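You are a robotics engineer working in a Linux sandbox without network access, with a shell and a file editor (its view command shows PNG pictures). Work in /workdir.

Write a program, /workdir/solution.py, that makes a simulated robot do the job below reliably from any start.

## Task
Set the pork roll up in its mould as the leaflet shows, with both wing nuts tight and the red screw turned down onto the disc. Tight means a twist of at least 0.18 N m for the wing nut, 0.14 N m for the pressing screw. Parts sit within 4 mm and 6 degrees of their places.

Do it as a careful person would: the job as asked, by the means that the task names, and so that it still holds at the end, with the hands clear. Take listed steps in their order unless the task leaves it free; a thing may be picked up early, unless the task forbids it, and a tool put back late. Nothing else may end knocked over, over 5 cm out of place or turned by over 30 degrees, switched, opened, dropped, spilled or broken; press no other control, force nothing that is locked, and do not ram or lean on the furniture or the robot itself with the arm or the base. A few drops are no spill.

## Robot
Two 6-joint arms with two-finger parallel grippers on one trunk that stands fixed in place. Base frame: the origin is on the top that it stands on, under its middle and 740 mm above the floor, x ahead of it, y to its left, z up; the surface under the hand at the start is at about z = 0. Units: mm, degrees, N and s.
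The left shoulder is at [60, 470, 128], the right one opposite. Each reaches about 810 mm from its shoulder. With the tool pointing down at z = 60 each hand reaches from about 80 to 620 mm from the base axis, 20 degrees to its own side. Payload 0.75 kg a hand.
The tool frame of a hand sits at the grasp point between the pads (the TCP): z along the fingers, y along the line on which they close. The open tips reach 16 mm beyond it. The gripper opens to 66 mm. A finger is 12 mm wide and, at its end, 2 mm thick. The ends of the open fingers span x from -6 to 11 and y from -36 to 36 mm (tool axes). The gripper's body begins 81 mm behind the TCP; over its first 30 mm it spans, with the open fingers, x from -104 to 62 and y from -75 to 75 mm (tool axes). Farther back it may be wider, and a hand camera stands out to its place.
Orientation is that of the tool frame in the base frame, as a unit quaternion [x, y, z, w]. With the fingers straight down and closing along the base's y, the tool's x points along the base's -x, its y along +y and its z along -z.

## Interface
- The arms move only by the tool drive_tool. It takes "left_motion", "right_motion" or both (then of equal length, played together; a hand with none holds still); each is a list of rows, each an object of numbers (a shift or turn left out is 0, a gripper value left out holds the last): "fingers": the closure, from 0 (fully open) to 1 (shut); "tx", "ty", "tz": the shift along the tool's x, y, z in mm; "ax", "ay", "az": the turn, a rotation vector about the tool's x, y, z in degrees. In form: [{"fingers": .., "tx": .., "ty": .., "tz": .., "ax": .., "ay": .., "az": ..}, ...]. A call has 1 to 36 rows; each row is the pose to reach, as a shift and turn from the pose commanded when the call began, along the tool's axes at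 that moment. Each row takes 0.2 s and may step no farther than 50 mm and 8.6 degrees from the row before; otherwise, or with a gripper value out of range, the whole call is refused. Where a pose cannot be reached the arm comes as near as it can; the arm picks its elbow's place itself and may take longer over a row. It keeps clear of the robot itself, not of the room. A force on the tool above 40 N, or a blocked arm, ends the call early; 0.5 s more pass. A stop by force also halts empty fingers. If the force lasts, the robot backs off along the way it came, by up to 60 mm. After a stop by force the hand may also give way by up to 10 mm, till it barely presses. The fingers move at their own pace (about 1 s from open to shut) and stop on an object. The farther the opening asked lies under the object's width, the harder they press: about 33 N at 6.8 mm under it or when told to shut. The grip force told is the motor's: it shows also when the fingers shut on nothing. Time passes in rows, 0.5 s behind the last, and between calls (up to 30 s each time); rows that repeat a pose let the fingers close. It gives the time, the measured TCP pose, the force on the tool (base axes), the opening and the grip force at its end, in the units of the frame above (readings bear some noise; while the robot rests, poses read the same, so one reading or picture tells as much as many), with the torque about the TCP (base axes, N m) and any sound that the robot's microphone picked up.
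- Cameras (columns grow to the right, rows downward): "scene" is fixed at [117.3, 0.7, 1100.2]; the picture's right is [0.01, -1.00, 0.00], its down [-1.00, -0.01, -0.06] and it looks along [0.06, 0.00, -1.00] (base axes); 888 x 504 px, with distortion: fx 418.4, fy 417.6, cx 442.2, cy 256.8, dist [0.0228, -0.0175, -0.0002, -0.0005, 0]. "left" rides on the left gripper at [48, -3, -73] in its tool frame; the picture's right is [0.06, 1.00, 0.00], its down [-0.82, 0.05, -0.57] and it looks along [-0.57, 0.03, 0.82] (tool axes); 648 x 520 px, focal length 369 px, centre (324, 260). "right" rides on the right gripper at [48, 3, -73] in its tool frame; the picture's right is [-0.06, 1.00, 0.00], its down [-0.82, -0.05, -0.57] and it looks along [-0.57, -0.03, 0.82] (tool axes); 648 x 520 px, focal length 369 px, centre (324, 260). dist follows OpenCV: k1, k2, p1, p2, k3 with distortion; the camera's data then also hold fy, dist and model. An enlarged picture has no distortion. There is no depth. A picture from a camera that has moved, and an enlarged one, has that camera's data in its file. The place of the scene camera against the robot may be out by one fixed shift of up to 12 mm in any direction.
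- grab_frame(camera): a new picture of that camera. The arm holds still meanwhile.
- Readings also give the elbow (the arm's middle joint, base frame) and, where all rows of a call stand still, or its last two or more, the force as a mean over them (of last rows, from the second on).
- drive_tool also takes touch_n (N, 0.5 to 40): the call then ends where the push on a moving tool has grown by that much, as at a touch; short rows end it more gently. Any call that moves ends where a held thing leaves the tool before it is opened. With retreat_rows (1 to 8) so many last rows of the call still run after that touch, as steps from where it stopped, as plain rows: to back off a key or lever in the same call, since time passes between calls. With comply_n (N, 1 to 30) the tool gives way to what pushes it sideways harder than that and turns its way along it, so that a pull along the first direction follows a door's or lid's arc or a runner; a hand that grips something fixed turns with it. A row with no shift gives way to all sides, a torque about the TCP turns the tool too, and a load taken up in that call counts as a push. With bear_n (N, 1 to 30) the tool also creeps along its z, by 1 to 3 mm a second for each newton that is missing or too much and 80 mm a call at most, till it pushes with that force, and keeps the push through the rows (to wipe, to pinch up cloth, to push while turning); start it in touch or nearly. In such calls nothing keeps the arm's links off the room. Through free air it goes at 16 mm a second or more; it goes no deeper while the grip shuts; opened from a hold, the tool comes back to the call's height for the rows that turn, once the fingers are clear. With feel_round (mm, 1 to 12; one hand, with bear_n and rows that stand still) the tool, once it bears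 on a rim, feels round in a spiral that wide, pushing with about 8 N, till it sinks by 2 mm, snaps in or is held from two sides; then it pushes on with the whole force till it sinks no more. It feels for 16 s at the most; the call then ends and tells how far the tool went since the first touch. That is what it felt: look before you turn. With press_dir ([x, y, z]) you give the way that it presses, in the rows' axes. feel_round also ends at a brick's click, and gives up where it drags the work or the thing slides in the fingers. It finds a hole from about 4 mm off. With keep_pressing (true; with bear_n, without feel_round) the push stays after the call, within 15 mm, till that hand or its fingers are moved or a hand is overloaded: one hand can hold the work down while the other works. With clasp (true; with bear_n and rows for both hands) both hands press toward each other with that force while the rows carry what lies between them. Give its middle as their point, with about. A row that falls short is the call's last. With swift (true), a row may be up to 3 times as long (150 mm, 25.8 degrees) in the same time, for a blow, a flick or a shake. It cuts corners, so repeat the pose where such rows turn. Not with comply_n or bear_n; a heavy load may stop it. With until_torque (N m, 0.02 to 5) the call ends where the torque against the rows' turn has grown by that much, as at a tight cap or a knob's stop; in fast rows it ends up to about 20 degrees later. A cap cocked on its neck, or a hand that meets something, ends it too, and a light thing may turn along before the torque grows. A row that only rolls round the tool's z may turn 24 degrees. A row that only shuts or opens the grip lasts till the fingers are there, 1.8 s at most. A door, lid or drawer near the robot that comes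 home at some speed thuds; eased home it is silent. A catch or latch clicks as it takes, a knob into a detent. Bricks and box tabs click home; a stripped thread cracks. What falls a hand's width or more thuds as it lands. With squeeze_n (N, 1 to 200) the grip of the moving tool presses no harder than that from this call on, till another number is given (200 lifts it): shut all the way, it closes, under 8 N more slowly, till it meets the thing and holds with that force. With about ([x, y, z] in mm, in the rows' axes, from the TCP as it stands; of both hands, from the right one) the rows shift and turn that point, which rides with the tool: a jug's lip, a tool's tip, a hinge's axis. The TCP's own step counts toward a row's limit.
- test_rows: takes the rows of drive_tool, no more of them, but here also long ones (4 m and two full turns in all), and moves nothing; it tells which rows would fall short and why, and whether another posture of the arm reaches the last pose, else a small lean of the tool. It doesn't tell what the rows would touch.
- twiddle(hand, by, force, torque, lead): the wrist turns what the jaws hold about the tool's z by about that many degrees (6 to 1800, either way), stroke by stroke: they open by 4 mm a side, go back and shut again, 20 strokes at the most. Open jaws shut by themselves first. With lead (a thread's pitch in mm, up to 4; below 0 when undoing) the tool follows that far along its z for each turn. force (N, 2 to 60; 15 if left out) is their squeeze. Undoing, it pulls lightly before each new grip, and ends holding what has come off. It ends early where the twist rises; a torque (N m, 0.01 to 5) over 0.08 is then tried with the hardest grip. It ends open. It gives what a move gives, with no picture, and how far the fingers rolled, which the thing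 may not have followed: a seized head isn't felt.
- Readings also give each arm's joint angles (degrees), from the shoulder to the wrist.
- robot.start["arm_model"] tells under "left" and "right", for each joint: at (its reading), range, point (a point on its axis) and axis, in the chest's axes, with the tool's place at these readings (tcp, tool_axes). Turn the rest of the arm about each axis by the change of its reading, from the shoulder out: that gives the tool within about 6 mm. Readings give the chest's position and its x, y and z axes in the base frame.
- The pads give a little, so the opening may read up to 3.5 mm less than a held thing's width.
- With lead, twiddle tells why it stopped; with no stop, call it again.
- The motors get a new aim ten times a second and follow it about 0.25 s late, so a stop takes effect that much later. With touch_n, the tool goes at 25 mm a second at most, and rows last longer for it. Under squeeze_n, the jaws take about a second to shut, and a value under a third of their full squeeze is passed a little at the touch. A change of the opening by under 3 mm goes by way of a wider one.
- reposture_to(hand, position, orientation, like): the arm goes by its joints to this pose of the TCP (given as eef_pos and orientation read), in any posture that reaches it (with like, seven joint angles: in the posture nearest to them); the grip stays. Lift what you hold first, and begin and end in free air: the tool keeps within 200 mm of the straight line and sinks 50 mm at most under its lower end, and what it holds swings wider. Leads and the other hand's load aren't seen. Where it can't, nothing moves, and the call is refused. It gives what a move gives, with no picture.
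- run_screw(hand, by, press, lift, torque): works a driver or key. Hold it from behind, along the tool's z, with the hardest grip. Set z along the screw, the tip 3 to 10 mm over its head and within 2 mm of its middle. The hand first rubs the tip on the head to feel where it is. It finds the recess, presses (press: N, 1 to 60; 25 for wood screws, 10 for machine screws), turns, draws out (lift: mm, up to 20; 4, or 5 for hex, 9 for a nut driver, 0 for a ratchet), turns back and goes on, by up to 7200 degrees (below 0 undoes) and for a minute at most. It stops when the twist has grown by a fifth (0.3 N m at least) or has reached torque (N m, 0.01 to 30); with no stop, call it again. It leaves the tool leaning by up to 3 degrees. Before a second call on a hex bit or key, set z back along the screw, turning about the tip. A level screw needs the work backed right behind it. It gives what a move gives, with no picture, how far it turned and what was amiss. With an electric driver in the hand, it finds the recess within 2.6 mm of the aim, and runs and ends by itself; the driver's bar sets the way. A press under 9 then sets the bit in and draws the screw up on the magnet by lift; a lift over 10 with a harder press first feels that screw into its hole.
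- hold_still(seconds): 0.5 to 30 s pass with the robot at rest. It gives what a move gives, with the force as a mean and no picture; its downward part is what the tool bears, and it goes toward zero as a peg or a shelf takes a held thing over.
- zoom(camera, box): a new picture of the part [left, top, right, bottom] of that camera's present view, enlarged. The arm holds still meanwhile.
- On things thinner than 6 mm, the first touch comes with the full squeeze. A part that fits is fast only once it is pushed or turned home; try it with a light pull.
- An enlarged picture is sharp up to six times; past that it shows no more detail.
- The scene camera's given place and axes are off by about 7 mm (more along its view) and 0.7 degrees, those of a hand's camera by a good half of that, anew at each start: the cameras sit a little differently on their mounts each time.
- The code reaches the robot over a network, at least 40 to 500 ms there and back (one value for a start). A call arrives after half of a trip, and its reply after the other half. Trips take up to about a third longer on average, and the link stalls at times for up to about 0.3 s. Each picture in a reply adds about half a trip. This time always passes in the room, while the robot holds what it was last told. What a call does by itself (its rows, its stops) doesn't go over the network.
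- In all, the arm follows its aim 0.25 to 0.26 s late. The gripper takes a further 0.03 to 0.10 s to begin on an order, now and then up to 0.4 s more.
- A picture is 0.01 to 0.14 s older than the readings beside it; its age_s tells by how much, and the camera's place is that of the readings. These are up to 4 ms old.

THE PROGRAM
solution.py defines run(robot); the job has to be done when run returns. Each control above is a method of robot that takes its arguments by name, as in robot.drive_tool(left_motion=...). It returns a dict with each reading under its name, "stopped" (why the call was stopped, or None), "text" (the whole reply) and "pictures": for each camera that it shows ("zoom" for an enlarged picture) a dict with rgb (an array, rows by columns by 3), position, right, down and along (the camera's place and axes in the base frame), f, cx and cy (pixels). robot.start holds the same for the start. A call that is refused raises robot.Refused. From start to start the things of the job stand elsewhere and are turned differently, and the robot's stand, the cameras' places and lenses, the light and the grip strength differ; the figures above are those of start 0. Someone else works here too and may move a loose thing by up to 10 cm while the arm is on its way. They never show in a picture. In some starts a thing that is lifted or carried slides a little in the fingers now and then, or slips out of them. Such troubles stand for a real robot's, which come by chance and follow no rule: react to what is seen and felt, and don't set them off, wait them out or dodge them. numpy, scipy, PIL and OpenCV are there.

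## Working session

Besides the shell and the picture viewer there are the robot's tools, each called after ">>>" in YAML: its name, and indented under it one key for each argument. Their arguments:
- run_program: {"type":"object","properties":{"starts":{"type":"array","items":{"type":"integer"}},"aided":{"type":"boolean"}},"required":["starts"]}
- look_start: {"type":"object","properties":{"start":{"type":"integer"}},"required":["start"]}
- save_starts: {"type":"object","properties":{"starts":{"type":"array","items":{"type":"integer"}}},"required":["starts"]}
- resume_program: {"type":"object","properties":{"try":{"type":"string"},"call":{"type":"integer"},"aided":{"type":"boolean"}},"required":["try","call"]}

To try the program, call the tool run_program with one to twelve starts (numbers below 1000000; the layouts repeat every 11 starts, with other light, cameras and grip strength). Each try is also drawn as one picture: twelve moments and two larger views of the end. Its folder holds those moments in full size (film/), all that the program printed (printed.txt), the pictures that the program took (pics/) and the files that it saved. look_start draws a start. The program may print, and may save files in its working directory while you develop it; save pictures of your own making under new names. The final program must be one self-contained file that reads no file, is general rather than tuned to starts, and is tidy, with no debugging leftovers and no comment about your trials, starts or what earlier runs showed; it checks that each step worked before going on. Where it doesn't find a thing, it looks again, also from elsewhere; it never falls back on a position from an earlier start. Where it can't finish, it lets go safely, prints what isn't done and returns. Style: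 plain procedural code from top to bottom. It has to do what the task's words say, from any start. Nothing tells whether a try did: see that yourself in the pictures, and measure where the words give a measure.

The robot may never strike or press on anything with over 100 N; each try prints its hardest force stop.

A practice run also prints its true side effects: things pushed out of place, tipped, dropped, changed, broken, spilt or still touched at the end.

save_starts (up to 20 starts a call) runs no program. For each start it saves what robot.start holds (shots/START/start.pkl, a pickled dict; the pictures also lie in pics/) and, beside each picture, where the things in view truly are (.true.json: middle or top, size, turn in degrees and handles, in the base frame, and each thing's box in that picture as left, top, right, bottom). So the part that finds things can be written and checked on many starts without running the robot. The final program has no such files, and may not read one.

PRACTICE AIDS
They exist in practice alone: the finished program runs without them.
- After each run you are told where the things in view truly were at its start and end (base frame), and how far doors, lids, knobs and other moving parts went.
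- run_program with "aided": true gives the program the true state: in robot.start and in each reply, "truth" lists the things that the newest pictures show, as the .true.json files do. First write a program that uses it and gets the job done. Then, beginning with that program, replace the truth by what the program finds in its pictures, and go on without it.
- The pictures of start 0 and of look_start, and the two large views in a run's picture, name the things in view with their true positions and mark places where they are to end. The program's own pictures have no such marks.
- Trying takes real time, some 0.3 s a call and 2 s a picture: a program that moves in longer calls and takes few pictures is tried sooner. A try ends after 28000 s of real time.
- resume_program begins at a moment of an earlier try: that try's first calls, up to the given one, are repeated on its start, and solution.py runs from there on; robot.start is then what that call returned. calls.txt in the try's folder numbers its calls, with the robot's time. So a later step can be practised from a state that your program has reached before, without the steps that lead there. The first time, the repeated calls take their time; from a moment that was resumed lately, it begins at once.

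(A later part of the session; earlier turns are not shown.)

```bash
cd /workdir; cat src/c_fit.py src/d_arm.py
```

```text
# ---------------------------------------------------------------- fitting shapes to pictures

def pixels(view, points):
    """Where points of the table frame lie in a view."""
    p = carried(inv(view.pose), points)
    return view.centre + view.f * p[:, :2] / np.maximum(p[:, 2:], 1)


def in_picture(view, spots, margin):
    return np.all((spots > margin) & (spots < np.array(view.image.shape[1::-1]) - margin), axis=1)


def blocked(points, eye, body, grow):
    """Which points a convex body, grown by so much, hides from the eye."""
    height = points @ body.planes[:, :3].T + body.planes[:, 3] - grow
    slope = (eye - points) @ body.planes[:, :3].T
    cross = -height / np.where(abs(slope) < 1e-9, 1e-9, slope)
    enter = np.where(slope < 0, cross, 0).max(axis=1, initial=0)
    leave = np.where(slope >= 0, cross, 1).min(axis=1, initial=1)
    return enter < leave


def outline(view, pose, body, spacing):
    """Points on a convex body's silhouette, anticlockwise, as rows of point, direction and tint."""
    spots = pixels(view, carried(pose, body.corners))
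    order = cv2.convexHull(spots.astype(np.float32), clockwise=True, returnPoints=False).ravel()
    order = np.r_[order, order[0]]
    corners, run = body.corners[order], np.r_[0, np.cumsum(norm(np.diff(spots[order], axis=0), axis=1))]
    at = np.arange(1, run[-1], max(spacing, run[-1] / 300))
    i = np.searchsorted(run, at) - 1
    way = corners[i + 1] - corners[i]
    points = corners[i] + way * ((at - run[i]) / (run[i + 1] - run[i]))[:, None]
    return np.c_[points, way / norm(way, axis=1)[:, None], np.tile(body.tint or (0, 0, 0), (len(at), 1))]


def visible_edges(view, form, pose, screens):
    """The shape's edge points that the view can show, as rows of point, direction and tint."""
    eye = (inv(pose) @ view.pose)[:3, 3]
    groups = [(form.edges, None)] + [(outline(view, pose, b, 6), b) for b in form.solids if b.outline]
    rows = []
    for edge, owner in groups:
        points, seen = edge[:, :3], np.ones(len(edge), bool)
        for body in form.solids:
            if body is not owner:
                alike = owner and owner.tint and owner.tint == body.tint
                seen &= ~blocked(points + 2 * (points - eye) if alike else points, eye, body, -0.2)
        rows.append(edge[seen])
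    rows = np.vstack(rows)
    rows = rows[in_picture(view, pixels(view, carried(pose, rows[:, :3])), 3)]
    for body, place in [*screens, *view.screens]:
        rows = rows[~blocked(carried(inv(place) @ pose, rows[:, :3]), (inv(place) @ view.pose)[:3, 3], body, 0.5)]
    return rows


def edge_pixels(view, pose, rows):
    """The pixels of edge points and the edges' outward normals there."""
    spots = pixels(view, carried(pose, rows[:, :3]))
    along = pixels(view, carried(pose, rows[:, :3] + 0.1 * rows[:, 3:6])) - spots
    return spots, along[:, ::-1] * (-1, 1) / (norm(along, axis=1)[:, None] + 1e-9)


def contrast(view, spots, normals, tints, offsets):
    """How sharply the picture changes at these offsets along each normal."""
    grid = spots[:, None] + offsets[:, None] * normals[:, None] - 0.5
    along = normals[:, None, ::-1] * (1, -1)
    colours = sum(cv2.remap(view.image, (grid + k * along).astype(np.float32), None, cv2.INTER_LINEAR,
                            borderMode=cv2.BORDER_REPLICATE) for k in (-1, 0, 1)) / 3
    change = colours[:, :-2] - colours[:, 2:]
    return np.where(tints.any(axis=1)[:, None], 2 * np.einsum("ijk,ik->ij", change, tints), norm(change, axis=2))


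def nearest_edges(view, spots, normals, tints, reach):
    """For each pixel, the offset of the likeliest edge along its normal, and whether there is one."""
    offsets = np.arange(-reach - 1.5, reach + 1.6, 0.5)
    strength, offsets = contrast(view, spots, normals, tints, offsets), offsets[2:-2]
    left, middle, right = strength[:, :-2], strength[:, 1:-1], strength[:, 2:]
    peak = (middle >= left) & (middle > right) & (middle > 5)
    score = np.sqrt(middle * peak) * np.exp(-0.5 * (offsets / reach) ** 2)
    best = np.arange(len(spots)), score.argmax(axis=1)
    fine = 0.25 * (left[best] - right[best]) / np.minimum(left[best] - 2 * middle[best] + right[best], -1e-6)
    return offsets[best[1]] + np.clip(fine, -0.5, 0.5), peak[best]


def best_shift(view, form, pose, screens, reach):
    """The shift in the picture, within reach pixels, that lays the shape's edges on the picture's."""
    rows = visible_edges(view, form, pose, screens)
    if len(rows) < 10:
        return np.zeros(2)
    spots, normals = edge_pixels(view, pose, rows)
    stride = max(1, reach / 20)
    smooth = cv2.GaussianBlur(view.image, (0, 0), stride)
    slope_x, slope_y = (cv2.Sobel(smooth, cv2.CV_32F, *d) * stride / 8 for d in ((1, 0), (0, 1)))
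    shifts = np.stack(np.meshgrid(*[np.arange(-reach, reach + 0.1, stride)] * 2), axis=-1).reshape(-1, 2)
    grid = (spots + shifts[:, None] - 0.5).astype(np.float32)
    change = -(cv2.remap(slope_x, grid, None, cv2.INTER_NEAREST) * normals[:, :1]
               + cv2.remap(slope_y, grid, None, cv2.INTER_NEAREST) * normals[:, 1:])
    strength = np.where(rows[:, 6:].any(axis=1), 2 * (change * rows[:, 6:]).sum(axis=2), norm(change, axis=2))
    return shifts[np.clip(strength, 0, 20).sum(axis=1).argmax()]


def fit(views, form, pose, doubt, screens=(), reaches=(10, 7, 5, 3, 2), pivot=np.eye(4)):
    """Moves a shape till its edges lie on those in the views.

    doubt tells how far the given pose may be out, as shifts and turns about the pivot in the shape's
    frame. The result holds the pose, the share of edge points that were found, and its information.
    """
    six, prior = np.zeros(6), np.diag(1 / np.square(doubt, dtype=float))
    moved = lambda change: pose @ pivot @ from_six(change) @ inv(pivot)
    information, share, count = prior, 0, 0
    for reach in reaches:
        targets, count = [], 0
        for view in views:
            rows = visible_edges(view, form, moved(six), screens)
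            if len(rows):
                spots, normals = edge_pixels(view, moved(six), rows)
                offsets, found = nearest_edges(view, spots, normals, rows[:, 6:], reach)
                targets.append((view, rows[found, :3], (spots + offsets[:, None] * normals)[found], normals[found]))
                count += len(rows)
        if count < 10:
            return SimpleNamespace(pose=pose, share=0, count=count, information=prior)

        def misses(change):
            place = moved(change)
            return np.concatenate([((pixels(v, carried(place, p)) - q) * n).sum(axis=1) for v, p, q, n in targets])

        for scale in (1, 0.5, 0.3, 0.3):
            miss = misses(six)
            slopes = np.array([(misses(six + 0.01 * e) - miss) / 0.01 for e in np.eye(6)]).T
            weights = 1 / (1 + (miss / (scale * reach)) ** 2) ** 2 / max(1, reach / 2) ** 2
            information = slopes.T @ (slopes * weights[:, None]) + prior
            six = six - np.linalg.solve(information, slopes.T @ (weights * miss) + prior @ six)
        share = np.sum(abs(misses(six)) < 1.2) / count
    return SimpleNamespace(pose=moved(six), share=share, count=count, information=information)


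# ---------------------------------------------------------------- the arms' geometry

UPPER_ARM, FOREARM, WRIST, TIP = np.array([60, 0, 300]), 300, 200, 16.3
JOINT_LOW, JOINT_HIGH = np.array([-172, -100, 28, -172, 12, -171]), np.array([172, 66, 172, 172, 122, 171])


def shoulder(hand):
    return np.array([60, 470 * SIDE[hand], 128])


def links(hand, joints):
    """The poses of elbow, wrist and tool for six joint angles."""
    turn = -SIDE[hand]
    elbow = shift(*shoulder(hand)) @ spin("z", turn * joints[0]) @ spin("y", joints[1]) @ shift(*UPPER_ARM)
    wrist = elbow @ spin("y", joints[2]) @ shift(z=FOREARM) @ spin("z", turn * joints[3])
    return elbow, wrist, wrist @ spin("y", joints[4]) @ spin("z", turn * joints[5]) @ shift(z=WRIST)


def joints_for(hand, tool):
    """The joint angles for a tool pose, with the elbow up. Beyond reach the arm is stretched."""
    turn, upper = -SIDE[hand], norm(UPPER_ARM)
    wrist = tool[:3, 3] - WRIST * tool[:3, 2] - shoulder(hand)
    span, crook = norm(wrist), np.degrees(np.arctan2(UPPER_ARM[0], UPPER_ARM[2]))
    corner = lambda a, b, c: np.degrees(np.arccos(np.clip((a * a + b * b - c * c) / (2 * a * b), -1, 1)))
    lift = np.degrees(np.arccos(wrist[2] / span)) - corner(upper, span, FOREARM) - crook
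    bend = 180 - corner(upper, FOREARM, span) + crook
    rest = inv(spin("z", heading(wrist)) @ spin("y", lift + bend)) @ tool
    return np.array([turn * heading(wrist), lift, bend, turn * heading(rest[:3, 2]), tilt(rest),
                     turn * heading(rest[2, :3] * (-1, 1, 1))])


def joints_to_read(job, hand, tool):
    """The joint readings at which the tool truly has this pose."""
    error = job.error[hand]
    return joints_for(hand, inv(from_six(error[6:12])) @ tool) - error[:6]


def correction(hand, joints, error):
    """What turns a pose that the motors tell into the true one, for joint offsets and a misplaced stand."""
    return from_six(error[6:12]) @ links(hand, joints + error[:6])[2] @ inv(links(hand, joints)[2])


def in_reach(joints, grace=0):
    return bool(np.all((joints > JOINT_LOW - grace) & (joints < JOINT_HIGH + grace)))


def read_joints(job, hand):
    return np.delete(job.reading[hand + "_joint angles"], 2)


def read_tool(job, hand):
    return frame(job.reading[hand + "_eef_pos"], Rotation.from_quat(job.reading[hand + "_orientation"]).as_matrix())


def tool_pose(job, hand):
    return correction(hand, read_joints(job, hand), job.error[hand]) @ read_tool(job, hand)


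def opening(job, hand):
    return job.reading[hand + "_opening"]


# ---------------------------------------------------------------- clearance

BODY_BALLS = np.array([(x, y, -94, 14) for x in (-12, 12) for y in np.linspace(-63, 63, 7)]
                      + [(50, 0, -76, 15), (-80, -9, -119, 31), (-80, 9, -119, 31), (-42, 0, -122, 18)]
                      + [(0, 0, z, 42) for z in (-135, -170, -205)])
FIXTURES = [(solid(turned([(r, 0), (r, top)], sides=12)), shift(x, y)) for x, y, r, top in (
    (0, 0, 58, 45), (0, 0, 32, 700), (60, 470, 100, 20), (60, 470, 58, 150), (60, -470, 100, 20), (60, -470, 58, 150))]
BOUNDS = [(solid([(x, y, z) for x, z in ((550, 0), (630, 300), (900, 300), (900, 0)) for y in (-400, 400)]), np.eye(4)),
          *[(solid(box(900, 100, 0, 900)), shift(y=y)) for y in (-725, 725)]]


def arm_balls(job, hand, joints, gap, loaded=True):
    """Balls (x, y, z, radius) that fill the gripper, the forearm and what the hand holds."""
    error = job.error[hand]
    elbow, wrist, tool = (from_six(error[6:12]) @ link for link in links(hand, joints + error[:6]))
    fingers = [(3.4 - 0.08 * d + k * (3.5 + 0.12 * d), side * (gap / 2 + 1 + 0.27 * d), TIP - d, 1.5 + 0.17 * d)
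               for d in (3, 10, 20, 33, 50, 68) for k in (-1, 0, 1) for side in (1, -1)]
    balls = np.vstack([fingers, BODY_BALLS])
    balls[:, :3] = carried(tool, balls[:, :3])
    forearm = np.c_[np.linspace(wrist[:3, 3], elbow[:3, 3], 7), np.full(7, 36)]
    if not (loaded and job.held[hand]):
        return np.vstack([balls, forearm])
    load = filling(job.held[hand].kind)
    return np.vstack([balls, forearm, np.c_[carried(tool @ job.held[hand].in_hand, load[:, :3]), load[:, 3]]])


def filling(kind):
    """Balls that roughly fill a part, in its own frame."""
    ring = lambda radius, heights, ball: [(*p, ball) for p in turned([(radius - ball, z) for z in heights], sides=12)]
    return np.array({"tube": ring(29.5, np.linspace(5, 105, 8), 6), "roll": ring(25, np.linspace(6, 94, 7), 6),
                     "disc": ring(26, [3], 3), "nut": [(-13, 0, 16, 8), (13, 0, 16, 8), (0, 0, 8, 9)],
                     "crossbar": [(x, y, 5, 6) for x in np.linspace(-67, 67, 13) for y in (-9, 9)],
                     "screw": [(0, 0, z, 6) for z in range(6, 60, 10)] + [(x, 0, 64, 8) for x in (-22, -11, 11, 22)]}[kind])


def bodies(job, without=()):
    """The bodies of all things whose places are known, each with its place."""
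    return [(body, thing.pose) for thing in job.things if thing.pose is not None and not any(thing is t for t in without)
            for body in (TUBE_WALL if thing.kind == "tube" else SHAPES[thing.kind].solids)]


def clearance(job, hand, postures, gap, without=(), alone=False):
    """The least room that the arm has in these postures. Alone, its load and the other arm are left out, and its fingers may reach the table."""
    balls = np.vstack([arm_balls(job, hand, joints, gap, not alone) for joints in postures])
    room = min(40, (balls[:, 2] - balls[:, 3])[balls[:, 3] > 13.5].min())
    if not alone:
        other = arm_balls(job, OTHER[hand], read_joints(job, OTHER[hand]), 66)
        room = min(room, (balls[:, 2] - balls[:, 3]).min(),
                   (norm(balls[:, None, :3] - other[:, :3], axis=2) - balls[:, 3:] - other[:, 3]).min() - 15)
    for body, place in FIXTURES + BOUNDS + bodies(job, [*without, job.held[hand]]):
        near = (balls[:, :3] - place[:3, 3]) @ place[:3, :3]
        close = np.maximum(body.low - near, near - body.high).max(axis=1) - balls[:, 3] < room
        if close.any():
            room = min(room, ((near[close] @ body.planes[:, :3].T + body.planes[:, 3]).max(axis=1) - balls[close, 3]).min())
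    return room


# ---------------------------------------------------------------- moving

class Trouble(Exception):
    """A step did not work."""


def call(job, control, **arguments):
    try:
        reply = getattr(job.robot, control)(**arguments)
    except job.robot.Refused as refusal:
        raise Trouble(f"the robot refused a call: {refusal}") from refusal
    if "left_eef_pos" in reply:
        job.reading = reply
    return reply


def drive(job, hand, aims, fingers=None, **options):
    """Sends poses, as the motors tell them, as rows. Gives the reason if the call stopped early."""
    rows = [dict(zip(("tx", "ty", "tz", "ax", "ay", "az"), to_six(inv(job.aim[hand]) @ aim).round(3).tolist())) for aim in aims]
    for row, gap in zip(rows, fingers or ()):
        row["fingers"] = float(np.clip(1 - gap / 66, 0, 1))
    stopped = call(job, "drive_tool", **{hand + "_motion": rows}, **options)["stopped"]
    lost = stopped or "bear_n" in options or "comply_n" in options
    job.aim[hand] = read_tool(job, hand) if lost else aims[-1]
    return stopped


def set_fingers(job, hand, gap, **options):
    drive(job, hand, [job.aim[hand]] * 2, [gap] * 2, **options)


def between(hand, postures, stride, turn=7):
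    """Postures along a way through the given ones, so close that each step is a row."""
    steps = [postures[0]]
    for start, end in zip(postures, postures[1:]):
        probes = [links(hand, q)[2] for q in np.linspace(start, end, 9)]
        moves = np.array([to_six(inv(a) @ b) for a, b in zip(probes, probes[1:])])
        count = 8 * max(norm(moves[:, :3], axis=1).max() / stride, norm(moves[:, 3:], axis=1).max() / turn)
        steps += list(np.linspace(start, end, int(count) + 2)[1:])
    return steps


def follow(job, hand, postures, **options):
    aims = [links(hand, joints)[2] for joints in postures]
    for first in range(0, len(aims), 35):
        rows = aims[first:first + 35]
        stopped = drive(job, hand, rows + rows[-1:], **options)
        if stopped:
            return stopped
        if norm(read_tool(job, hand)[:3, 3] - rows[-1][:3, 3]) > 45:
            job.aim[hand] = read_tool(job, hand)
            return "the arm fell short"
    return None


def straight(job, hand, start, end, stride):
    """The postures along a straight line between two tool poses."""
    way = to_six(inv(start) @ end)
    count = int(max(norm(way[:3]) / stride, norm(way[3:]) / 6)) + 1
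    return [joints_to_read(job, hand, start @ from_six(way * k / count)) for k in range(1, count + 1)]


def aimed_pose(job, hand):
    return correction(hand, read_joints(job, hand), job.error[hand]) @ job.aim[hand]


SCATTER = np.array([(8, 0, 0, 0, 0, 0), (0, 14, 0, 0, -14, 0), (0, 0, 24, 0, -24, 0), (0, 0, 0, 0, 6, 0), (0, 0, 0, 0, 0, 35)])


def shortest_way(lengths, is_free):
    """The stations on the shortest way from the first to the second whose legs are all free, or None."""
    for _ in range(1500):
        before, way = dijkstra(lengths, indices=1, return_predecessors=True)[1], [0]
        while way[-1] > 1 or len(way) == 1:
            way.append(before[way[-1]])
        if way[-1] < 0:
            return None
        barred = next((leg for leg in zip(way, way[1:]) if not is_free(*sorted(leg))), None)
        if barred is None:
            return way
        lengths[barred], lengths[barred[::-1]] = 0, 0
    return None


def plan_way(job, hand, goal):
    """The postures along a short way to a pose that keeps clear of everything: rather high, but with a load rather low."""
    start, gap, dice = aimed_pose(job, hand), opening(job, hand), np.random.default_rng(0)
    first, last = joints_for(hand, job.aim[hand]), joints_to_read(job, hand, goal)
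    point = lambda joints: links(hand, joints + job.error[hand][:6])[2][:3, 3]
    ends = [(point(joints), clearance(job, hand, [joints], gap)) for joints in (first, last)]
    for margin, count in ((18, 60), (18, 250), (12, 400), (6, 400)):
        def is_clear(joints):
            needed = min(margin, *(room + norm(point(joints) - end) * margin / 90 - 3 for end, room in ends))
            return clearance(job, hand, [joints], gap) > needed

        @cache
        def is_free(i, j):
            return all(is_clear(joints) for joints in dice.permutation(between(hand, [stations[i], stations[j]], 15)[1:-1]))

        stations = [joints_to_read(job, hand, shift(z=rise) @ end) for end in (start, goal) for rise in (30, 60, 100, 140, 180)]
        stations += list(np.linspace(first, joints_to_read(job, hand, shift(z=start[2, 3] - goal[2, 3]) @ goal), 8)[1:])
        stations += list(first + dice.uniform(-0.1, 1.1, (count, 1)).clip(0, 1) * (last - first) + dice.normal(size=(count, 5)) @ SCATTER)
        stations = [first, last] + [q for q in stations if in_reach(q) and (abs(point(q)) < (470, 520, 330)).all() and is_clear(q)]
        points = np.array([(*point(q), 2 * q[5]) for q in stations])
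        dislike = (points[:, 2] - points[:, 2].min()) / 150 if job.held[hand] else 3 * np.maximum(0, 1 - points[:, 2] / 220)
        lengths = norm(points[:, None] - points, axis=2)
        way = shortest_way(lengths * (1 + dislike[:, None] + dislike) + 10, is_free)
        if way:
            log("way", hand, margin, count, len(way), is_free.cache_info().misses)
            return between(hand, [stations[i] for i in way], 25 if job.held[hand] else 40)
    raise Trouble(f"the {hand} hand has no clear way")


def travel(job, hand, goal):
    if not in_reach(joints_to_read(job, hand, goal), 5):
        raise Trouble(f"the {hand} hand does not reach that far")
    way = plan_way(job, hand, goal)
    stopped = follow(job, hand, way[1:])
    if stopped:
        raise Trouble(f"the {hand} hand was stopped on its way: {stopped}")
    sense = np.tanh((way[-1] - way[max(-3, -len(way))]) / 0.5)
    job.sag[hand] = joints_for(hand, job.aim[hand]) - joints_for(hand, read_tool(job, hand)) - 0.7 * sense * play(way[-1])


def play(joints):
    """How far each joint trails its command, by friction."""
    return np.array([0.08, 0.5 + joints[1] / 140, 0.33, 0.2, 0.24, 0.08])


def lead_along(job, hand, postures, touching=False, **options):
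    """Moves through postures, leading each joint by its play. Gives the reason if it stopped early.

    In free air it also learns by how much each joint sags under its command.
    """
    now = joints_for(hand, read_tool(job, hand))
    way = np.array(postures) + now - joints_to_read(job, hand, tool_pose(job, hand))
    lead, width = joints_for(hand, job.aim[hand]) - now, play(now)
    sag = job.sag[hand] if touching else np.clip(job.sag[hand], lead - width, lead + width)
    senses = np.tanh((np.diff([now, *way], axis=0) * len(way) / 0.08) ** 3)
    for row, sense in zip(way, senses):
        lead = (1 - abs(sense)) * np.clip(lead, sag - width, sag + width) + abs(sense) * sag + sense * width
        row += lead
    stopped = follow(job, hand, between(hand, [joints_for(hand, job.aim[hand]), *way], 45, 8.3)[1:], **options)
    if not (touching or stopped):
        lead = joints_for(hand, job.aim[hand]) - joints_for(hand, read_tool(job, hand))
        job.sag[hand] = np.where(abs(senses[-1]) > 0.9, lead - senses[-1] * width, sag)
    return stopped


def glide(job, hand, goal, stride=4, touching=False):
    """Moves the tool straight and slowly to a pose."""
    stopped = lead_along(job, hand, straight(job, hand, tool_pose(job, hand), goal, stride), touching)
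    if stopped:
        raise Trouble(f"the {hand} hand was stopped: {stopped}")


def settle(job, hand, goal, within=0.7, point=(0, 0, TIP), tries=8):
    """Nudges the tool till a point of it rests at its goal. Gives what is left sideways."""
    for attempt in range(tries + 1):
        tool = tool_pose(job, hand)
        off, turn = carried(goal, point) - carried(tool, point), norm(to_six(inv(tool) @ goal)[3:])
        if attempt == tries or (norm(off[:2]) < within * (1 + attempt / 8) and abs(off[2]) < 1.5 and turn < 1):
            return norm(off[:2])
        glide(job, hand, shift(z=-off[2] * (abs(off[2]) < 1.2)) @ goal, 2.5)
```

```bash
cd /workdir; cat src/e_look.py src/e_mfind.py
```

```text
# ---------------------------------------------------------------- looking

def told_pose(picture):
    axes = Rotation.from_matrix(np.c_[picture["right"], picture["down"], picture["along"]]).as_matrix()
    return frame(picture["position"], axes)


def make_view(job, camera, picture):
    """A picture with its camera's true pose. A hand's camera is placed by the same readings as its tool."""
    view = SimpleNamespace(camera=camera, pose=job.scene_error @ told_pose(picture), f=picture["f"], screens=[],
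                           centre=np.array([picture["cx"], picture["cy"]]),
                           image=cv2.GaussianBlur(picture["rgb"].astype(np.float32), (0, 0), 0.8))
    if camera in HANDS:
        view.joints, view.told = read_joints(job, camera), read_tool(job, camera) @ job.mount[camera]
        place_view(job, view, opening(job, camera))
    return view


def place_view(job, view, gap):
    error = job.error[view.camera]
    told = correction(view.camera, view.joints, error) @ view.told
    view.tool, view.pose = told @ inv(job.mount[view.camera]), told @ from_six(error[12:])
    view.screens = finger_screens(gap, view.tool)


def look(job, camera, points=None, margin=25, most=3):
    """A new view from a camera, enlarged up to so many times round the points if any are given."""
    if points is None:
        return make_view(job, camera, call(job, "grab_frame", camera=camera)["pictures"][camera])
    whole = make_view(job, camera, job.robot.start["pictures"][camera])
    size = np.array(whole.image.shape[1::-1])
    spots = np.clip(pixels(whole, points), 0, size)
    half = size / 2 * np.clip(((np.ptp(spots, axis=0) + 2 * margin) / size).max(), 1 / most, 0.99)
    middle = np.clip((spots.min(axis=0) + spots.max(axis=0)) / 2, half, size - half)
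    window = [int(round(v)) for v in (*(middle - half), *(middle + half))]
    return make_view(job, camera, call(job, "zoom", camera=camera, box=window)["pictures"]["zoom"])


def corners_of(thing, pose=None):
    return carried(thing.pose if pose is None else pose, np.vstack([b.corners for b in SHAPES[thing.kind].solids]))


def slid_onto_edges(view, form, pose, point, screens, reach):
    """The pose slid on its level till the shape's edges best meet the picture's; a point of it shifts by at most reach pixels."""
    spot, eye = carried(pose, point), view.pose[:3, 3]
    pixel = pixels(view, [spot])[0] + best_shift(view, form, pose, screens, reach)
    ray = view.pose[:3, :3] @ np.r_[(pixel - view.centre) / view.f, 1]
    return shift(*(eye + ray * (spot[2] - eye[2]) / ray[2] - spot)) @ pose


def turned_like(kind, pose, like):
    """The pose of a symmetric thing, turned about its axis to lie as much as it can like another."""
    angle = heading((inv(pose) @ like)[:3, 0])
    return pose @ spin("z", angle if kind in ROUND else 180 * round(angle / 180))


def share_of(result):
    return result.share


# ---------------------------------------------------------------- calibrating the arms on the mould's base

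ERROR_DOUBT = np.array([1.5, 1, 1, 4, 2, 4] + [15, 15, 8] + [0.7] * 3 + [6] * 3 + [0.5] * 3)
SIGHTING_FLOOR = np.diag(np.square([0.25] * 3 + [0.05] * 3))
SIGHTING_POSES = ((130, 0, 250, 0, 0), (120, -55, 245, 0, 0), (250, -40, 230, -12, 10), (320, 0, 235, -20, 0),
                  (240, 35, 230, -10, -10), (120, 55, 245, 0, 0), (95, 105, 235, 0, 0), (70, 0, 235, 18, 0),
                  (95, -105, 235, 0, 0), (170, -20, 215, -25, -12), (190, 20, 280, 5, 12))


def solve_errors(job, hand):
    """Fits the joints' offsets, the stand's place and the camera's mount to all sightings so far."""
    def misses(error):
        mount, parts = from_six(error[12:]), [error / ERROR_DOUBT]
        for s in job.sightings[hand]:
            camera = correction(hand, s.joints, error) @ s.told @ mount
            parts.append(s.weight @ to_six(inv(job.base.pose) @ camera @ s.base))
        parts += [to_six(inv(seen) @ job.mount[hand] @ mount) / 0.4 for seen in job.mounts_seen[hand]]
        return np.concatenate(parts)

    job.error[hand] = least_squares(misses, job.error[hand], loss="soft_l1", f_scale=2, x_scale=ERROR_DOUBT).x


def sight_base(job, view, reach):
    """Measures where the base lies in a hand's view, and keeps that for the calibration."""
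    hand, form = view.camera, SHAPES["base"]
    place_view(job, view, 66)
    by = best_shift(view, form, job.base.pose, [], reach)
    pose = view.pose @ from_six([0, 0, 0, *np.degrees(by[::-1] * (-1, 1) / view.f), 0]) @ inv(view.pose) @ job.base.pose
    result = fit([view], form, pose, [reach / 2] * 3 + [reach / 8] * 3, bodies(job, [job.base]) if reach < 10 else [],
                 [r for r in (14, 10, 8, 6, 4, 3, 2) if r <= reach])
    note(job, "sight", job.base, view, result, [])
    if result.share > 0.6 and result.count > 120:
        weight = np.linalg.cholesky(inv(inv(result.information) + SIGHTING_FLOOR)).T
        job.sightings[hand].append(SimpleNamespace(joints=view.joints, told=view.told, weight=weight, base=inv(view.pose) @ result.pose))


def sight_fingers(job, view):
    """Measures how the camera sits on its gripper, from the open fingers in its view."""
    bare = SimpleNamespace(**{**vars(view), "screens": []})
    form = finger_edges(66)
    tries = [slid_onto_edges(bare, form, view.tool @ shift(z=depth), (3, 0, TIP), [], 40) for depth in (-8, -4, 0, 4, 8)]
    result = max((fit([bare], form, pose, [8] * 3 + [0.5] * 3) for pose in tries), key=share_of)
    log("fingers %.2f" % result.share)
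    if result.share > 0.8:
        job.mounts_seen[view.camera].append(inv(result.pose) @ view.pose)


def sighting_poses(job, hand):
    """The tool poses round the base from which a hand can look at it."""
    for distance, bearing, height, lean, roll in SIGHTING_POSES:
        centre = job.base.pose[:3, 3]
        toward = heading(shoulder(hand) - centre) + bearing
        position = carried(shift(*centre) @ spin("z", toward), (distance, 0, height))
        goal = downward(position, toward + 180, lean) @ spin("x", roll)
        joints = joints_to_read(job, hand, goal)
        if in_reach(joints) and clearance(job, hand, [joints], 66) > 22:
            yield goal


def calibrate(job, hand):
    """Looks at the base from all round, so that the hand's true pose follows from its readings."""
    job.sightings[hand], job.mounts_seen[hand], job.error[hand], views = [], [], np.zeros(18), []
    for goal in sighting_poses(job, hand):
        travel(job, hand, goal)
        known = len(job.sightings[hand])
        views.append(look(job, hand, corners_of(job.base) if known > 1 and job.mounts_seen[hand] else None))
        if known < 2 or not job.mounts_seen[hand]:
            sight_fingers(job, views[-1])
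        sight_base(job, views[-1], (100, 50, 25)[min(known, 2)])
        solve_errors(job, hand)
    for _ in range(2):
        job.sightings[hand] = []
        for view in views:
            sight_base(job, view, 6)
        solve_errors(job, hand)
    if len(job.sightings[hand]) < 4 or not job.mounts_seen[hand]:
        raise Trouble(f"the {hand} camera does not make out the base or its fingers")


def anchor_to_robot(job, hand):
    """Shifts the table's frame, which came from the scene camera, so that a calibrated arm stands at its place in it."""
    back = shift(*-job.error[hand][6:8])
    job.scene_error = back @ job.scene_error
    job.error[hand][6:8] = 0
    for thing in job.things:
        thing.pose = None if thing.pose is None else back @ thing.pose


def park(job, hand):
    goal = downward((370, 470 * SIDE[hand], 255))
    if norm(tool_pose(job, hand)[:3, 3] - goal[:3, 3]) > 50:
        travel(job, hand, goal)


# ---------------------------------------------------------------- finding things on the table

TABLE_LOW, TABLE_HIGH = np.array([-20, -600]), np.array([560, 600])
FOOTPRINTS = {  # material, the height of the outline, its half sizes, whether it is round
    "base": ("metal", 13, 85, 55, False), "crossbar": ("metal", 10, 72, 14, False), "disc": ("metal", 4.5, 26, 26, True),
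    "tube": ("rim", 110, 29, 29, True), "roll": ("green", 97, 25, 25, True), "nut": ("brass", 14, 19, 5, False),
    "screw": ("red", 66 + SCREW_FOOT, 29, 8, False)}


def way_to_lie(footprint, middle, rests, slants):
    """How a part lies once it has fallen over: its footprint, the point of its axis that lies over the middle of that,
    the angles (tip, roll) at which it comes to rest, and the slants at which it may be let go to stand again."""
    return SimpleNamespace(footprint=footprint, middle=np.array([0, 0, middle]), rests=rests, slants=slants)


LYING = {"tube": way_to_lie(("metal", 35, 55, 27, False), 55, [(90, 0)], (0, 180)),
         "roll": way_to_lie(("green", 25, 50, 25, False), 50, [(90, 0)], (0, 180)),
         "disc": way_to_lie(("metal", 20, 11, 11, True), 2.25, [(128, 0)], (35, 50)),
         "nut": way_to_lie(("brass", 9, 9, 9, True), 16, [(90, -20), (90, 0), (90, 20), (121, 0)], (0, 12, 24)),
         "screw": way_to_lie(("red", 8, 8, 29, False), 63.3, [(88.5, 0), (115, 0)], ())}


def has_fallen(pose):
    return tilt(pose) > 45


def footing(kind, pose):
    """The level frame in which a part is gripped. A fallen part's lies on the table under its middle, with x toward its top."""
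    if not has_fallen(pose):
        return pose
    return shift(*carried(pose, LYING[kind].middle)[:2]) @ spin("z", heading(pose[:, 2]))


def rested(kind, pose):
    """The pose raised or lowered till the part rests on the table."""
    return shift(z=-min(carried(pose, body.corners)[:, 2].min() for body in SHAPES[kind].solids)) @ pose


def ramp(values, low, high):
    return np.clip((values - low) / (high - low), 0, 1)


def likeness(view, material):
    """How much each pixel of a view looks like the material, judged against the blue of the table."""
    logs = np.log(view.image + 6)
    blue = logs[..., 2] - logs[..., 0]
    logs -= np.median(logs[blue >= np.percentile(blue, 65)], axis=0)
    warm, red, bright = logs[..., 0] - logs[..., 2], logs[..., 0] - logs[..., 1], logs[..., 1]
    return {"metal": ramp(warm, 0.12, 0.3) * ramp(warm, 1, 0.75) * ramp(bright, -0.6, -0.2) * ramp(red, -0.05, 0.1),
            "brass": ramp(warm, 0.55, 0.85) * ramp(warm - 1.9 * red, 0.05, 0.25) * ramp(red, 0, 0.12),
            "green": ramp(warm, 0.25, 0.5) * ramp(red, 0.15, 0), "red": ramp(red, 0.75, 1), "rim": logs[..., 0]}[material]


def level_map(view, material, height, low, high, screens):
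    """The likeness to a material on a level, a millimetre a pixel. What is hidden counts as doubtful."""
    grid = np.mgrid[low[0]:high[0], low[1]:high[1]].transpose(1, 2, 0)
    spots = pixels(view, np.c_[grid.reshape(-1, 2), np.full(grid.size // 2, height)]).reshape(grid.shape).astype(np.float32) - 0.5
    free = np.ones(view.image.shape[:2], np.uint8)
    for body, place in [*screens, *view.screens]:
        if carried(inv(view.pose) @ place, body.corners)[:, 2].min() > 1:
            hull = cv2.convexHull(pixels(view, carried(place, body.corners)).astype(np.int32))
            cv2.polylines(cv2.fillConvexPoly(free, hull, 0), [hull], True, 0, 7)
    values = cv2.remap(likeness(view, material).astype(np.float32), spots, None, cv2.INTER_LINEAR, borderMode=cv2.BORDER_REPLICATE)
    if material == "rim":
        values = ramp(cv2.morphologyEx(values, cv2.MORPH_TOPHAT, np.ones((5, 5))), 0.03, 0.2)
    return np.where(cv2.remap(free, spots, None, cv2.INTER_NEAREST), values, 0.3).astype(np.float32)


def template(footprint, yaw):
    """Weights that favour a footprint and count against a band round it."""
    material, _, half_x, half_y, is_round = footprint
    reach = int(np.hypot(half_x, half_y)) + 10
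    u, v = np.mgrid[-reach:reach + 1, -reach:reach + 1]
    x, y = np.tensordot(spin("z", -yaw)[:2, :2], [u, v], 1)
    out = np.hypot(x, y) - half_x if is_round else np.maximum(abs(x) - half_x, abs(y) - half_y)
    if material == "rim":
        out = 2 * abs(out) - 2.4
    if footprint is FOOTPRINTS["nut"]:
        out = np.minimum(out + 2, np.hypot(x, y) - 9)
    inside, band = (out <= 0) & (out > -25), (out > 1.5) & (out < 10)
    return (inside / inside.sum() - band / band.sum()).astype(np.float32)


def candidates(view, footprint, low, high, screens):
    """The likeliest places of a footprint within a patch of the table, as (score, pose on the table)."""
    material, height, _, _, is_round = footprint
    values, yaws = level_map(view, material, height, low, high, screens), [0] if is_round else np.arange(-90, 90, 7.5)
    scores = np.array([cv2.filter2D(values, -1, template(footprint, yaw), borderType=cv2.BORDER_REPLICATE) for yaw in yaws])
    best, found = scores.max(axis=0), []
    for _ in range(3):
        i, j = np.unravel_index(best.argmax(), best.shape)
        if best[i, j] > 0.33:
            found.append((best[i, j], shift(low[0] + i, low[1] + j) @ spin("z", yaws[scores[:, i, j].argmax()])))
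        best[max(0, i - 25):i + 26, max(0, j - 25):j + 26] = 0
    return found


def fit_on_table(view, kind, pose, screens, reaches=(9, 6, 4, 3, 2)):
    """Fits a thing that stands or lies on the table to a view."""
    lax, is_round = 1 if view.camera in HANDS else 3, kind in ROUND
    if not has_fallen(pose):
        return fit([view], SHAPES[kind], pose, [6, 6, 0.3 * lax, 0.05, 0.05, 0.01 if is_round else 8], screens, reaches)
    pivot = inv(pose) @ shift(z=carried(pose, LYING[kind].middle)[2]) @ footing(kind, pose)
    return fit([view], FALLEN_SHAPES[kind], pose, [6, 6, 0.3 * lax, 0.01 if is_round else 5, 2, 10], screens, reaches, pivot)


def fit_fallen(view, kind, place, screens):
    """Fits a fallen part to a view, trying all the ways in which it may lie about a place."""
    lying, tries = LYING[kind], []
    reach = 18 * view.f / norm((view.pose - place)[:3, 3])
    for yaw in TWO_WAYS if kind in ("tube", "roll", "screw") else range(0, 360, 20):
        for tip, roll in lying.rests:
            pose = rested(kind, place @ spin("z", yaw) @ spin("y", tip) @ spin("z", 90 + roll) @ shift(*-lying.middle))
            pose = slid_onto_edges(view, FALLEN_SHAPES[kind], pose, lying.middle, screens, reach)
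            tries.append(fit_on_table(view, kind, pose, screens, (6, 3, 2)))
    return max((fit_on_table(view, kind, t.pose, screens) for t in sorted(tries, key=share_of)[-3:]), key=share_of)


def spot(job, view, thing, low=TABLE_LOW, high=TABLE_HIGH, astray=False):
    """The matches for a thing within a patch of the table that a view shows, the best first. Astray, it may have fallen over."""
    kind, low, high = thing.kind, np.maximum(low, TABLE_LOW).astype(int), np.minimum(high, TABLE_HIGH).astype(int)
    unsure = [t for t in ([thing, job.block] if astray else job.things) if not t.fitted]
    screens, matches = FIXTURES + bodies(job, unsure), []
    for score, place in candidates(view, FOOTPRINTS[kind], low, high, screens):
        matches.append(fit_on_table(view, kind, shift(z=SCREW_FOOT * (kind == "screw")) @ place, screens))
        matches[-1].merit = matches[-1].share + score
    for score, place in candidates(view, LYING[kind].footprint, low, high, screens) if astray and kind in LYING else ():
        matches.append(fit_fallen(view, kind, place, screens))
        matches[-1].merit = matches[-1].share + max(score, 0.55)
    twins = [t.pose[:2, 3] for t in job.things if t.kind == kind and t is not thing and t.pose is not None]
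    log("spot", kind, " | ".join("%.2f %.2f n%d %d,%d t%d" % (m.merit, m.share, m.count, *m.pose[:2, 3], tilt(m.pose)) for m in matches)) if astray and matches else None
    matches = [m for m in matches if m.share > 0.45 and m.merit > 1.15 and all(norm(twin - m.pose[:2, 3]) > 15 for twin in twins)]
    return sorted(matches, key=merit_of, reverse=True)


def merit_of(match):
    return match.merit


def set_place(job, thing, pose):
    """Notes where a thing is on the table. A screw that stands does so in its block."""
    thing.pose, thing.fallen, thing.fitted, thing.tight = pose, has_fallen(pose), False, False
    if thing.kind == "screw" and not thing.fallen:
        job.block.pose = shift(*pose[:2, 3])


def scene_views(job, x=250):
    """Enlarged views from the scene camera of a strip across the table, each with the corners of its patch."""
    for hand in HANDS:
        park(job, hand)
    return [(look(job, "scene", np.array(box(230, 200, 0, 60)) + (x, y, 0), 5, 6), (x - 290, y - 250), (x + 290, y + 250))
            for y in (-350, 0, 350)]


def seen_at(job, views, thing, astray=False):
    """The poses that a thing seems to have in these views, the likeliest first."""
    matches = [match for view, low, high in views for match in spot(job, view, thing, low, high, astray)]
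    return [match.pose for match in sorted(matches, key=merit_of, reverse=True)[:3]]


def likely_places(job, thing):
    """The poses that a thing seems to have, as seen from the scene camera and then from the hands all over the table."""
    for x in (250, 430, 60):
        yield from seen_at(job, scene_views(job, x), thing, astray=True)
    for hand in HANDS:
        for x, y, yaw in ((250, 300, -45), (300, 150, -60), (330, 400, 0), (200, 200, -110), (300, 470, 60), (300, 300, -150)):
            goal = downward((x, y * SIDE[hand], 270), yaw * SIDE[hand], 12)
            if in_reach(joints_to_read(job, hand, goal)):
                park(job, OTHER[hand])
                travel(job, hand, goal)
                yield from seen_at(job, [(look(job, hand), TABLE_LOW, TABLE_HIGH)], thing, astray=True)[:1]


def look_closely(job, thing, pose):
    """Looks from just above at the place where a part seems to be. Tells whether it is there, standing or fallen."""
    place = footing(thing.kind, pose)[:2, 3]
    for rise in (55, 110, 170):
        goals = [downward((*place, GRIPS[thing.kind].top + rise), yaw) @ shift(25) for yaw in ANY_WAY]
        awkward, hand, goal = min(((strain(job, hand, thing, [goal]), hand, goal) for hand in HANDS for goal in goals), key=cost)
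        if awkward < 30:
            park(job, OTHER[hand])
            set_fingers(job, hand, 66)
            travel(job, hand, goal)
            view = look(job, hand)
            match = next(iter(spot(job, view, thing, place - 90, place + 90, astray=True)), None)
            if match:
                note(job, "close", thing, view, match, [], match.pose, form=(FALLEN_SHAPES if has_fallen(match.pose) else SHAPES)[thing.kind])
                set_place(job, thing, match.pose)
            return bool(match)
    return False


def search(job, thing):
    """Looks all over the table for a part that is not where it was thought to be. Tells whether it was found."""
    thing.pose = None
    return any(look_closely(job, thing, pose) for pose in likely_places(job, thing))


def survey(job, parts):
    """Finds where these parts are on the table."""
    views = scene_views(job)
    for thing in parts:
        poses = seen_at(job, views, thing)
        thing.pose = None
        if poses:
            set_place(job, thing, poses[0])
    for thing in parts:
        if thing.pose is None and not search(job, thing):
            raise Trouble(f"the {thing.kind} is nowhere to be seen")
```

```bash
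cd /workdir; cat src/f_handle.py src/f_mould.py
```

```text
# ---------------------------------------------------------------- choosing grips

def grip_of(height, top, width, gap, pad, leans):
    """How a part is gripped: the fingertips' height and its own over its foot, its width between the fingers,
    the opening for coming and going, the place along the tool's x that meets its axis, and the leans allowed."""
    return SimpleNamespace(height=height, top=top, width=width, gap=gap, pad=pad, leans=leans)


LEANS = (0, -8, 8, -15, 15, -22, -30)
GRIPS = {"tube": grip_of(90, 110, 59, 66, 3.4, LEANS), "roll": grip_of(87, 100, 50, 66, 3.4, LEANS),
         "disc": grip_of(13, 27, 18, 32, 3.4, LEANS), "crossbar": grip_of(3, 10, 28, 50, 3.4, LEANS),
         "nut": grip_of(2.5, 24, 18, 48, 0.3, (0,)), "screw": grip_of(57, 72, 14.5, 40, 0, (0, -12, -20, -27, -34))}
SIDE_GRIPS = {"tube": grip_of(19, 59, 59, 66, 3, range(-45, 46, 15)), "roll": grip_of(15, 50, 50, 66, 3, range(-45, 46, 15)),
              "disc": grip_of(12, 45, 51.4, 66, 3, range(-45, 46, 15)), "nut": grip_of(0.5, 20, 38, 52, 3, range(-45, 46, 15)),
              "screw": grip_of(1.5, 15, 57.7, 66, 3, (-45, -38, -30, 0, 30, 38, 45))}
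PITCH = {"nut": 1.25, "screw": 3}
SEATS = {  # what a part is centred on, the height at which it is let go, how far above that it enters, its height at rest
    "tube": ("base", 15, 7, 15), "roll": ("tube", 42, 83, 15), "disc": ("tube", 115, 10, 115),
    "crossbar": ("base", 147, 19, 147), "nut": ("base", 165, 1, 157), "screw": ("crossbar", 156, 1, 141.7)}
ANY_WAY, TWO_WAYS = range(0, 360, 15), (0, 180)


def seat_for(job, thing):
    """A part's place on the mould as that now stands."""
    carrier, height, mouth, rest = SEATS[thing.kind]
    centre = next(t.pose for t in job.things if t.kind == carrier)[:2, 3]
    pose = shift(*centre, height) @ spin("z", heading(job.base.pose[:, 0])) @ shift(thing.post)
    return SimpleNamespace(pose=pose, mouth=mouth, rest=rest, on_mould=True, threaded=thing.kind in PITCH)


def table_seat(thing, pose):
    """A place on the table; the screw's is in its block."""
    mouth, rest = (28, SCREW_FOOT) if thing.kind == "screw" else (0, 0)
    return SimpleNamespace(pose=upright(pose, rest), mouth=mouth, rest=rest, on_mould=False, threaded=False)


def grip_pose(kind, lean=0):
    """The tool's pose in the frame of a part that it holds. The corners of leaning fingers stay off the table."""
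    height = max(GRIPS[kind].height, 2.5 + 6 * abs(np.sin(np.radians(lean))))
    return downward((0, 0, height), 0, lean) @ shift(-GRIPS[kind].pad, 0, -TIP)


def how_to_grip(thing):
    return (SIDE_GRIPS if thing.fallen else GRIPS)[thing.kind]


def strain(job, hand, thing, poses):
    """How awkward these tool poses are for an arm at work on a thing: near its joints' ends or near other things."""
    postures = np.array([joints_to_read(job, hand, pose) for pose in poses])
    if not in_reach(postures):
        return np.inf
    room = clearance(job, hand, postures, how_to_grip(thing).gap, [thing], alone=True)
    near_ends = np.maximum(0, 15 - np.minimum(postures - JOINT_LOW, JOINT_HIGH - postures))[:, :5].max()
    return np.inf if room < 2 else max(0, 15 - room) ** 2 / 10 + near_ends + abs(postures[:, 3:]).max(axis=0) @ (0.05, 0, 0.01)


def sweep(job, hand, pose, grip):
    """How far a hand with this grip can turn a part clockwise from its pose."""
    for angle in range(0, 340, 5):
        if not in_reach(joints_to_read(job, hand, pose @ spin("z", -angle - 8) @ grip)):
            break
    return angle


def pick_strain(job, hand, thing, tool):
    """How awkward it is for an arm to come down on a part and grip it at this pose of the tool."""
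    how = how_to_grip(thing)
    return strain(job, hand, thing, [shift(z=rise) @ tool for rise in (0, how.top - how.height + 35)])


def best_pick(job, hand, thing, pose, grip):
    """The way round in which a hand best takes a part that stands at a pose, as (cost, pose turned that way)."""
    poses = [pose @ spin("z", turn) for turn in (ANY_WAY if thing.kind in ROUND else TWO_WAYS)]
    return min(((pick_strain(job, hand, thing, p @ grip), p) for p in poses), key=cost)


def best_put(job, hand, thing, seat, grip):
    """The way round in which a hand best puts a part on its seat, as (cost, pose turned that way)."""
    options = []
    for turn in TWO_WAYS if thing.kind == "crossbar" else ANY_WAY:
        pose = seat.pose @ spin("z", turn)
        awkward = strain(job, hand, thing, [shift(z=rise) @ pose @ grip for rise in (0, seat.mouth + 14)])
        if seat.threaded and awkward < np.inf:
            angle = sweep(job, hand, pose, grip)
            awkward += np.inf if angle < 60 else 5000 / angle
        options.append((awkward, pose))
    return min(options, key=cost)


def cost(option):
    return option[0]


def best_grip(job, thing, pose, seat, hands=HANDS):
    """The hand and grip that best bring a part from a pose to a seat, as (cost, hand, grip, pose turned for it)."""
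    best = np.inf, None, None, None
    for hand in hands:
        for lean in GRIPS[thing.kind].leans if seat.on_mould else LEANS:
            grip = grip_pose(thing.kind, lean)
            if abs(lean) / 4 < best[0]:
                taking, turned_pose = best_pick(job, hand, thing, pose, grip)
                if taking < best[0]:
                    best = min(best, (abs(lean) / 4 + taking + best_put(job, hand, thing, seat, grip)[0], hand, grip, turned_pose), key=cost)
    return best


def free_places(job, thing, step=30):
    """The points of the table round which there is room for a part and the fingers."""
    size = max(norm(body.corners[:, :2], axis=1).max() for body in SHAPES[thing.kind].solids) + 30 * thing.fallen
    places = np.array([(x, y, 5) for x in range(110, 431, step) for y in range(-360, 361, step)])
    for body, place in FIXTURES + bodies(job, [thing]):
        places = places[(carried(inv(place), places) @ body.planes[:, :3].T + body.planes[:, 3]).max(axis=1) > size + 40]
    return places[:, :2]


def free_spot(job, thing, seat):
    """A free seat on the table from which one hand can bring a part home once the other has set it there."""
    options = []
    for place in sorted(free_places(job, thing), key=lambda p: sum(norm(p - shoulder(hand)[:2]) ** 4 for hand in HANDS))[:25]:
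        stop = table_seat(thing, shift(*place) @ spin("z", 90))
        onward = best_grip(job, thing, stop.pose, seat)
        if onward[0] < np.inf:
            options.append((onward[0] + best_grip(job, thing, thing.pose, stop, [OTHER[onward[1]]])[0], stop, OTHER[onward[1]]))
        if sum(option[0] < np.inf for option in options) == 4:
            break
    if not options or min(options, key=cost)[0] == np.inf:
        raise Trouble(f"no hand can bring the {thing.kind} to its place")
    return min(options, key=cost)[1:]


# ---------------------------------------------------------------- keeping track of the mould

MOULD_TOP = (0, 0, 150)


def mould_shape(job):
    """The base and the parts on it as one shape, in the base's frame."""
    solids, edges = [], []
    for thing in job.things:
        if thing.fitted:
            form, place = SHAPES[thing.kind], inv(job.base.pose) @ thing.pose
            solids += [solid(carried(place, body.corners), body.tint, body.outline) for body in form.solids]
            edges.append(np.c_[carried(place, form.edges[:, :3]), form.edges[:, 3:6] @ place[:3, :3].T, form.edges[:, 6:]])
    return SimpleNamespace(solids=solids, edges=np.vstack(edges))


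def move_mould(job, pose, point):
    """Notes that the mould stands upright with a point of it where this pose of the base puts it."""
    turn = spin("z", heading(pose[:, 0]))
    move = shift(*(carried(pose, point) - carried(turn, point))[:2]) @ turn @ inv(job.base.pose)
    log("mould moved", carried(move @ job.base.pose, point) - carried(job.base.pose, point), "%.2f" % heading(move[:, 0]))
    for thing in job.things:
        if thing.fitted:
            thing.pose = move @ thing.pose


def find_mould(job, view):
    """Measures where the mould stands, in a view of all of it. Tells whether the view shows it."""
    form, before = mould_shape(job), job.base.pose
    near = before[:2, 3].astype(int)
    starts = [before] + [turned_like("base", pose, before) for _, pose in candidates(view, FOOTPRINTS["base"], near - 220, near + 220, [])]
    rough = max((fit([view], form, pose, [6, 6, 1, 0.2, 0.2, 5]) for pose in starts), key=share_of)
    note(job, "mould", job.base, view, rough, [], form=form)
    if rough.share < 0.5 or rough.count < 100:
        return False
    move_mould(job, rough.pose, MOULD_TOP)
    fine = fit([view], SHAPES["base"], job.base.pose, [1, 1, 1, 0.2, 0.2, 1], bodies(job, [job.base]), (4, 3, 2))
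    note(job, "fine", job.base, view, fine, bodies(job, [job.base]))
    move_mould(job, fine.pose, MOULD_TOP)
    return True


def follow_mould(job, view, thing, seat):
    """Measures where a seat lies under the part that the viewing hand holds over it. Tells whether the mould is there."""
    point = carried(inv(job.base.pose) @ seat.pose, (0, 0, seat.mouth))
    screens = [(body, view.tool @ thing.in_hand) for body in SHAPES[thing.kind].solids]
    result = fit([view], mould_shape(job), job.base.pose, [1.5, 1.5, 1, 0.3, 0.3, 0.7], screens, (8, 5, 3, 2), shift(*point))
    note(job, "hover", job.base, view, result, screens, job.base.pose @ shift(*point), shift(*point), mould_shape(job))
    if result.share > 0.5 and result.count > 20:
        move_mould(job, result.pose, point)
    return result.share > 0.5 or result.count <= 20


def sits(job, view, thing):
    """Measures a part on the mould. Tells whether the view shows it at rest in its place."""
    seat, screens = seat_for(job, thing), bodies(job, [thing])
    doubt = [1.5, 1.5, 0.7, 0.5, 0.5, 0.01 if thing.kind in ROUND else 4]
    result = fit([view], SHAPES[thing.kind], upright(thing.pose, seat.rest), doubt, screens, (5, 4, 3, 2))
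    note(job, "sits", thing, view, result, screens, upright(seat.pose, seat.rest))
    if result.share < 0.3 or norm(result.pose[:3, 3] - upright(seat.pose, seat.rest)[:3, 3]) > 4 or tilt(result.pose) > 6:
        return False
    top = result.pose @ shift(z=GRIPS[thing.kind].top)
    thing.pose = upright(top, seat.rest)
    return True


def inspect(job, hand, things):
    """Finds the mould from one place after another, till these parts have been seen in their places. Tells whether they were."""
    park(job, OTHER[hand])
    set_fingers(job, hand, 66)
    for goal in islice(sighting_poses(job, hand), 4):
        travel(job, hand, goal)
        view = look(job, hand)
        if find_mould(job, view):
            things = [thing for thing in things if not sits(job, view, thing)]
            if not things:
                return True
    return False
```

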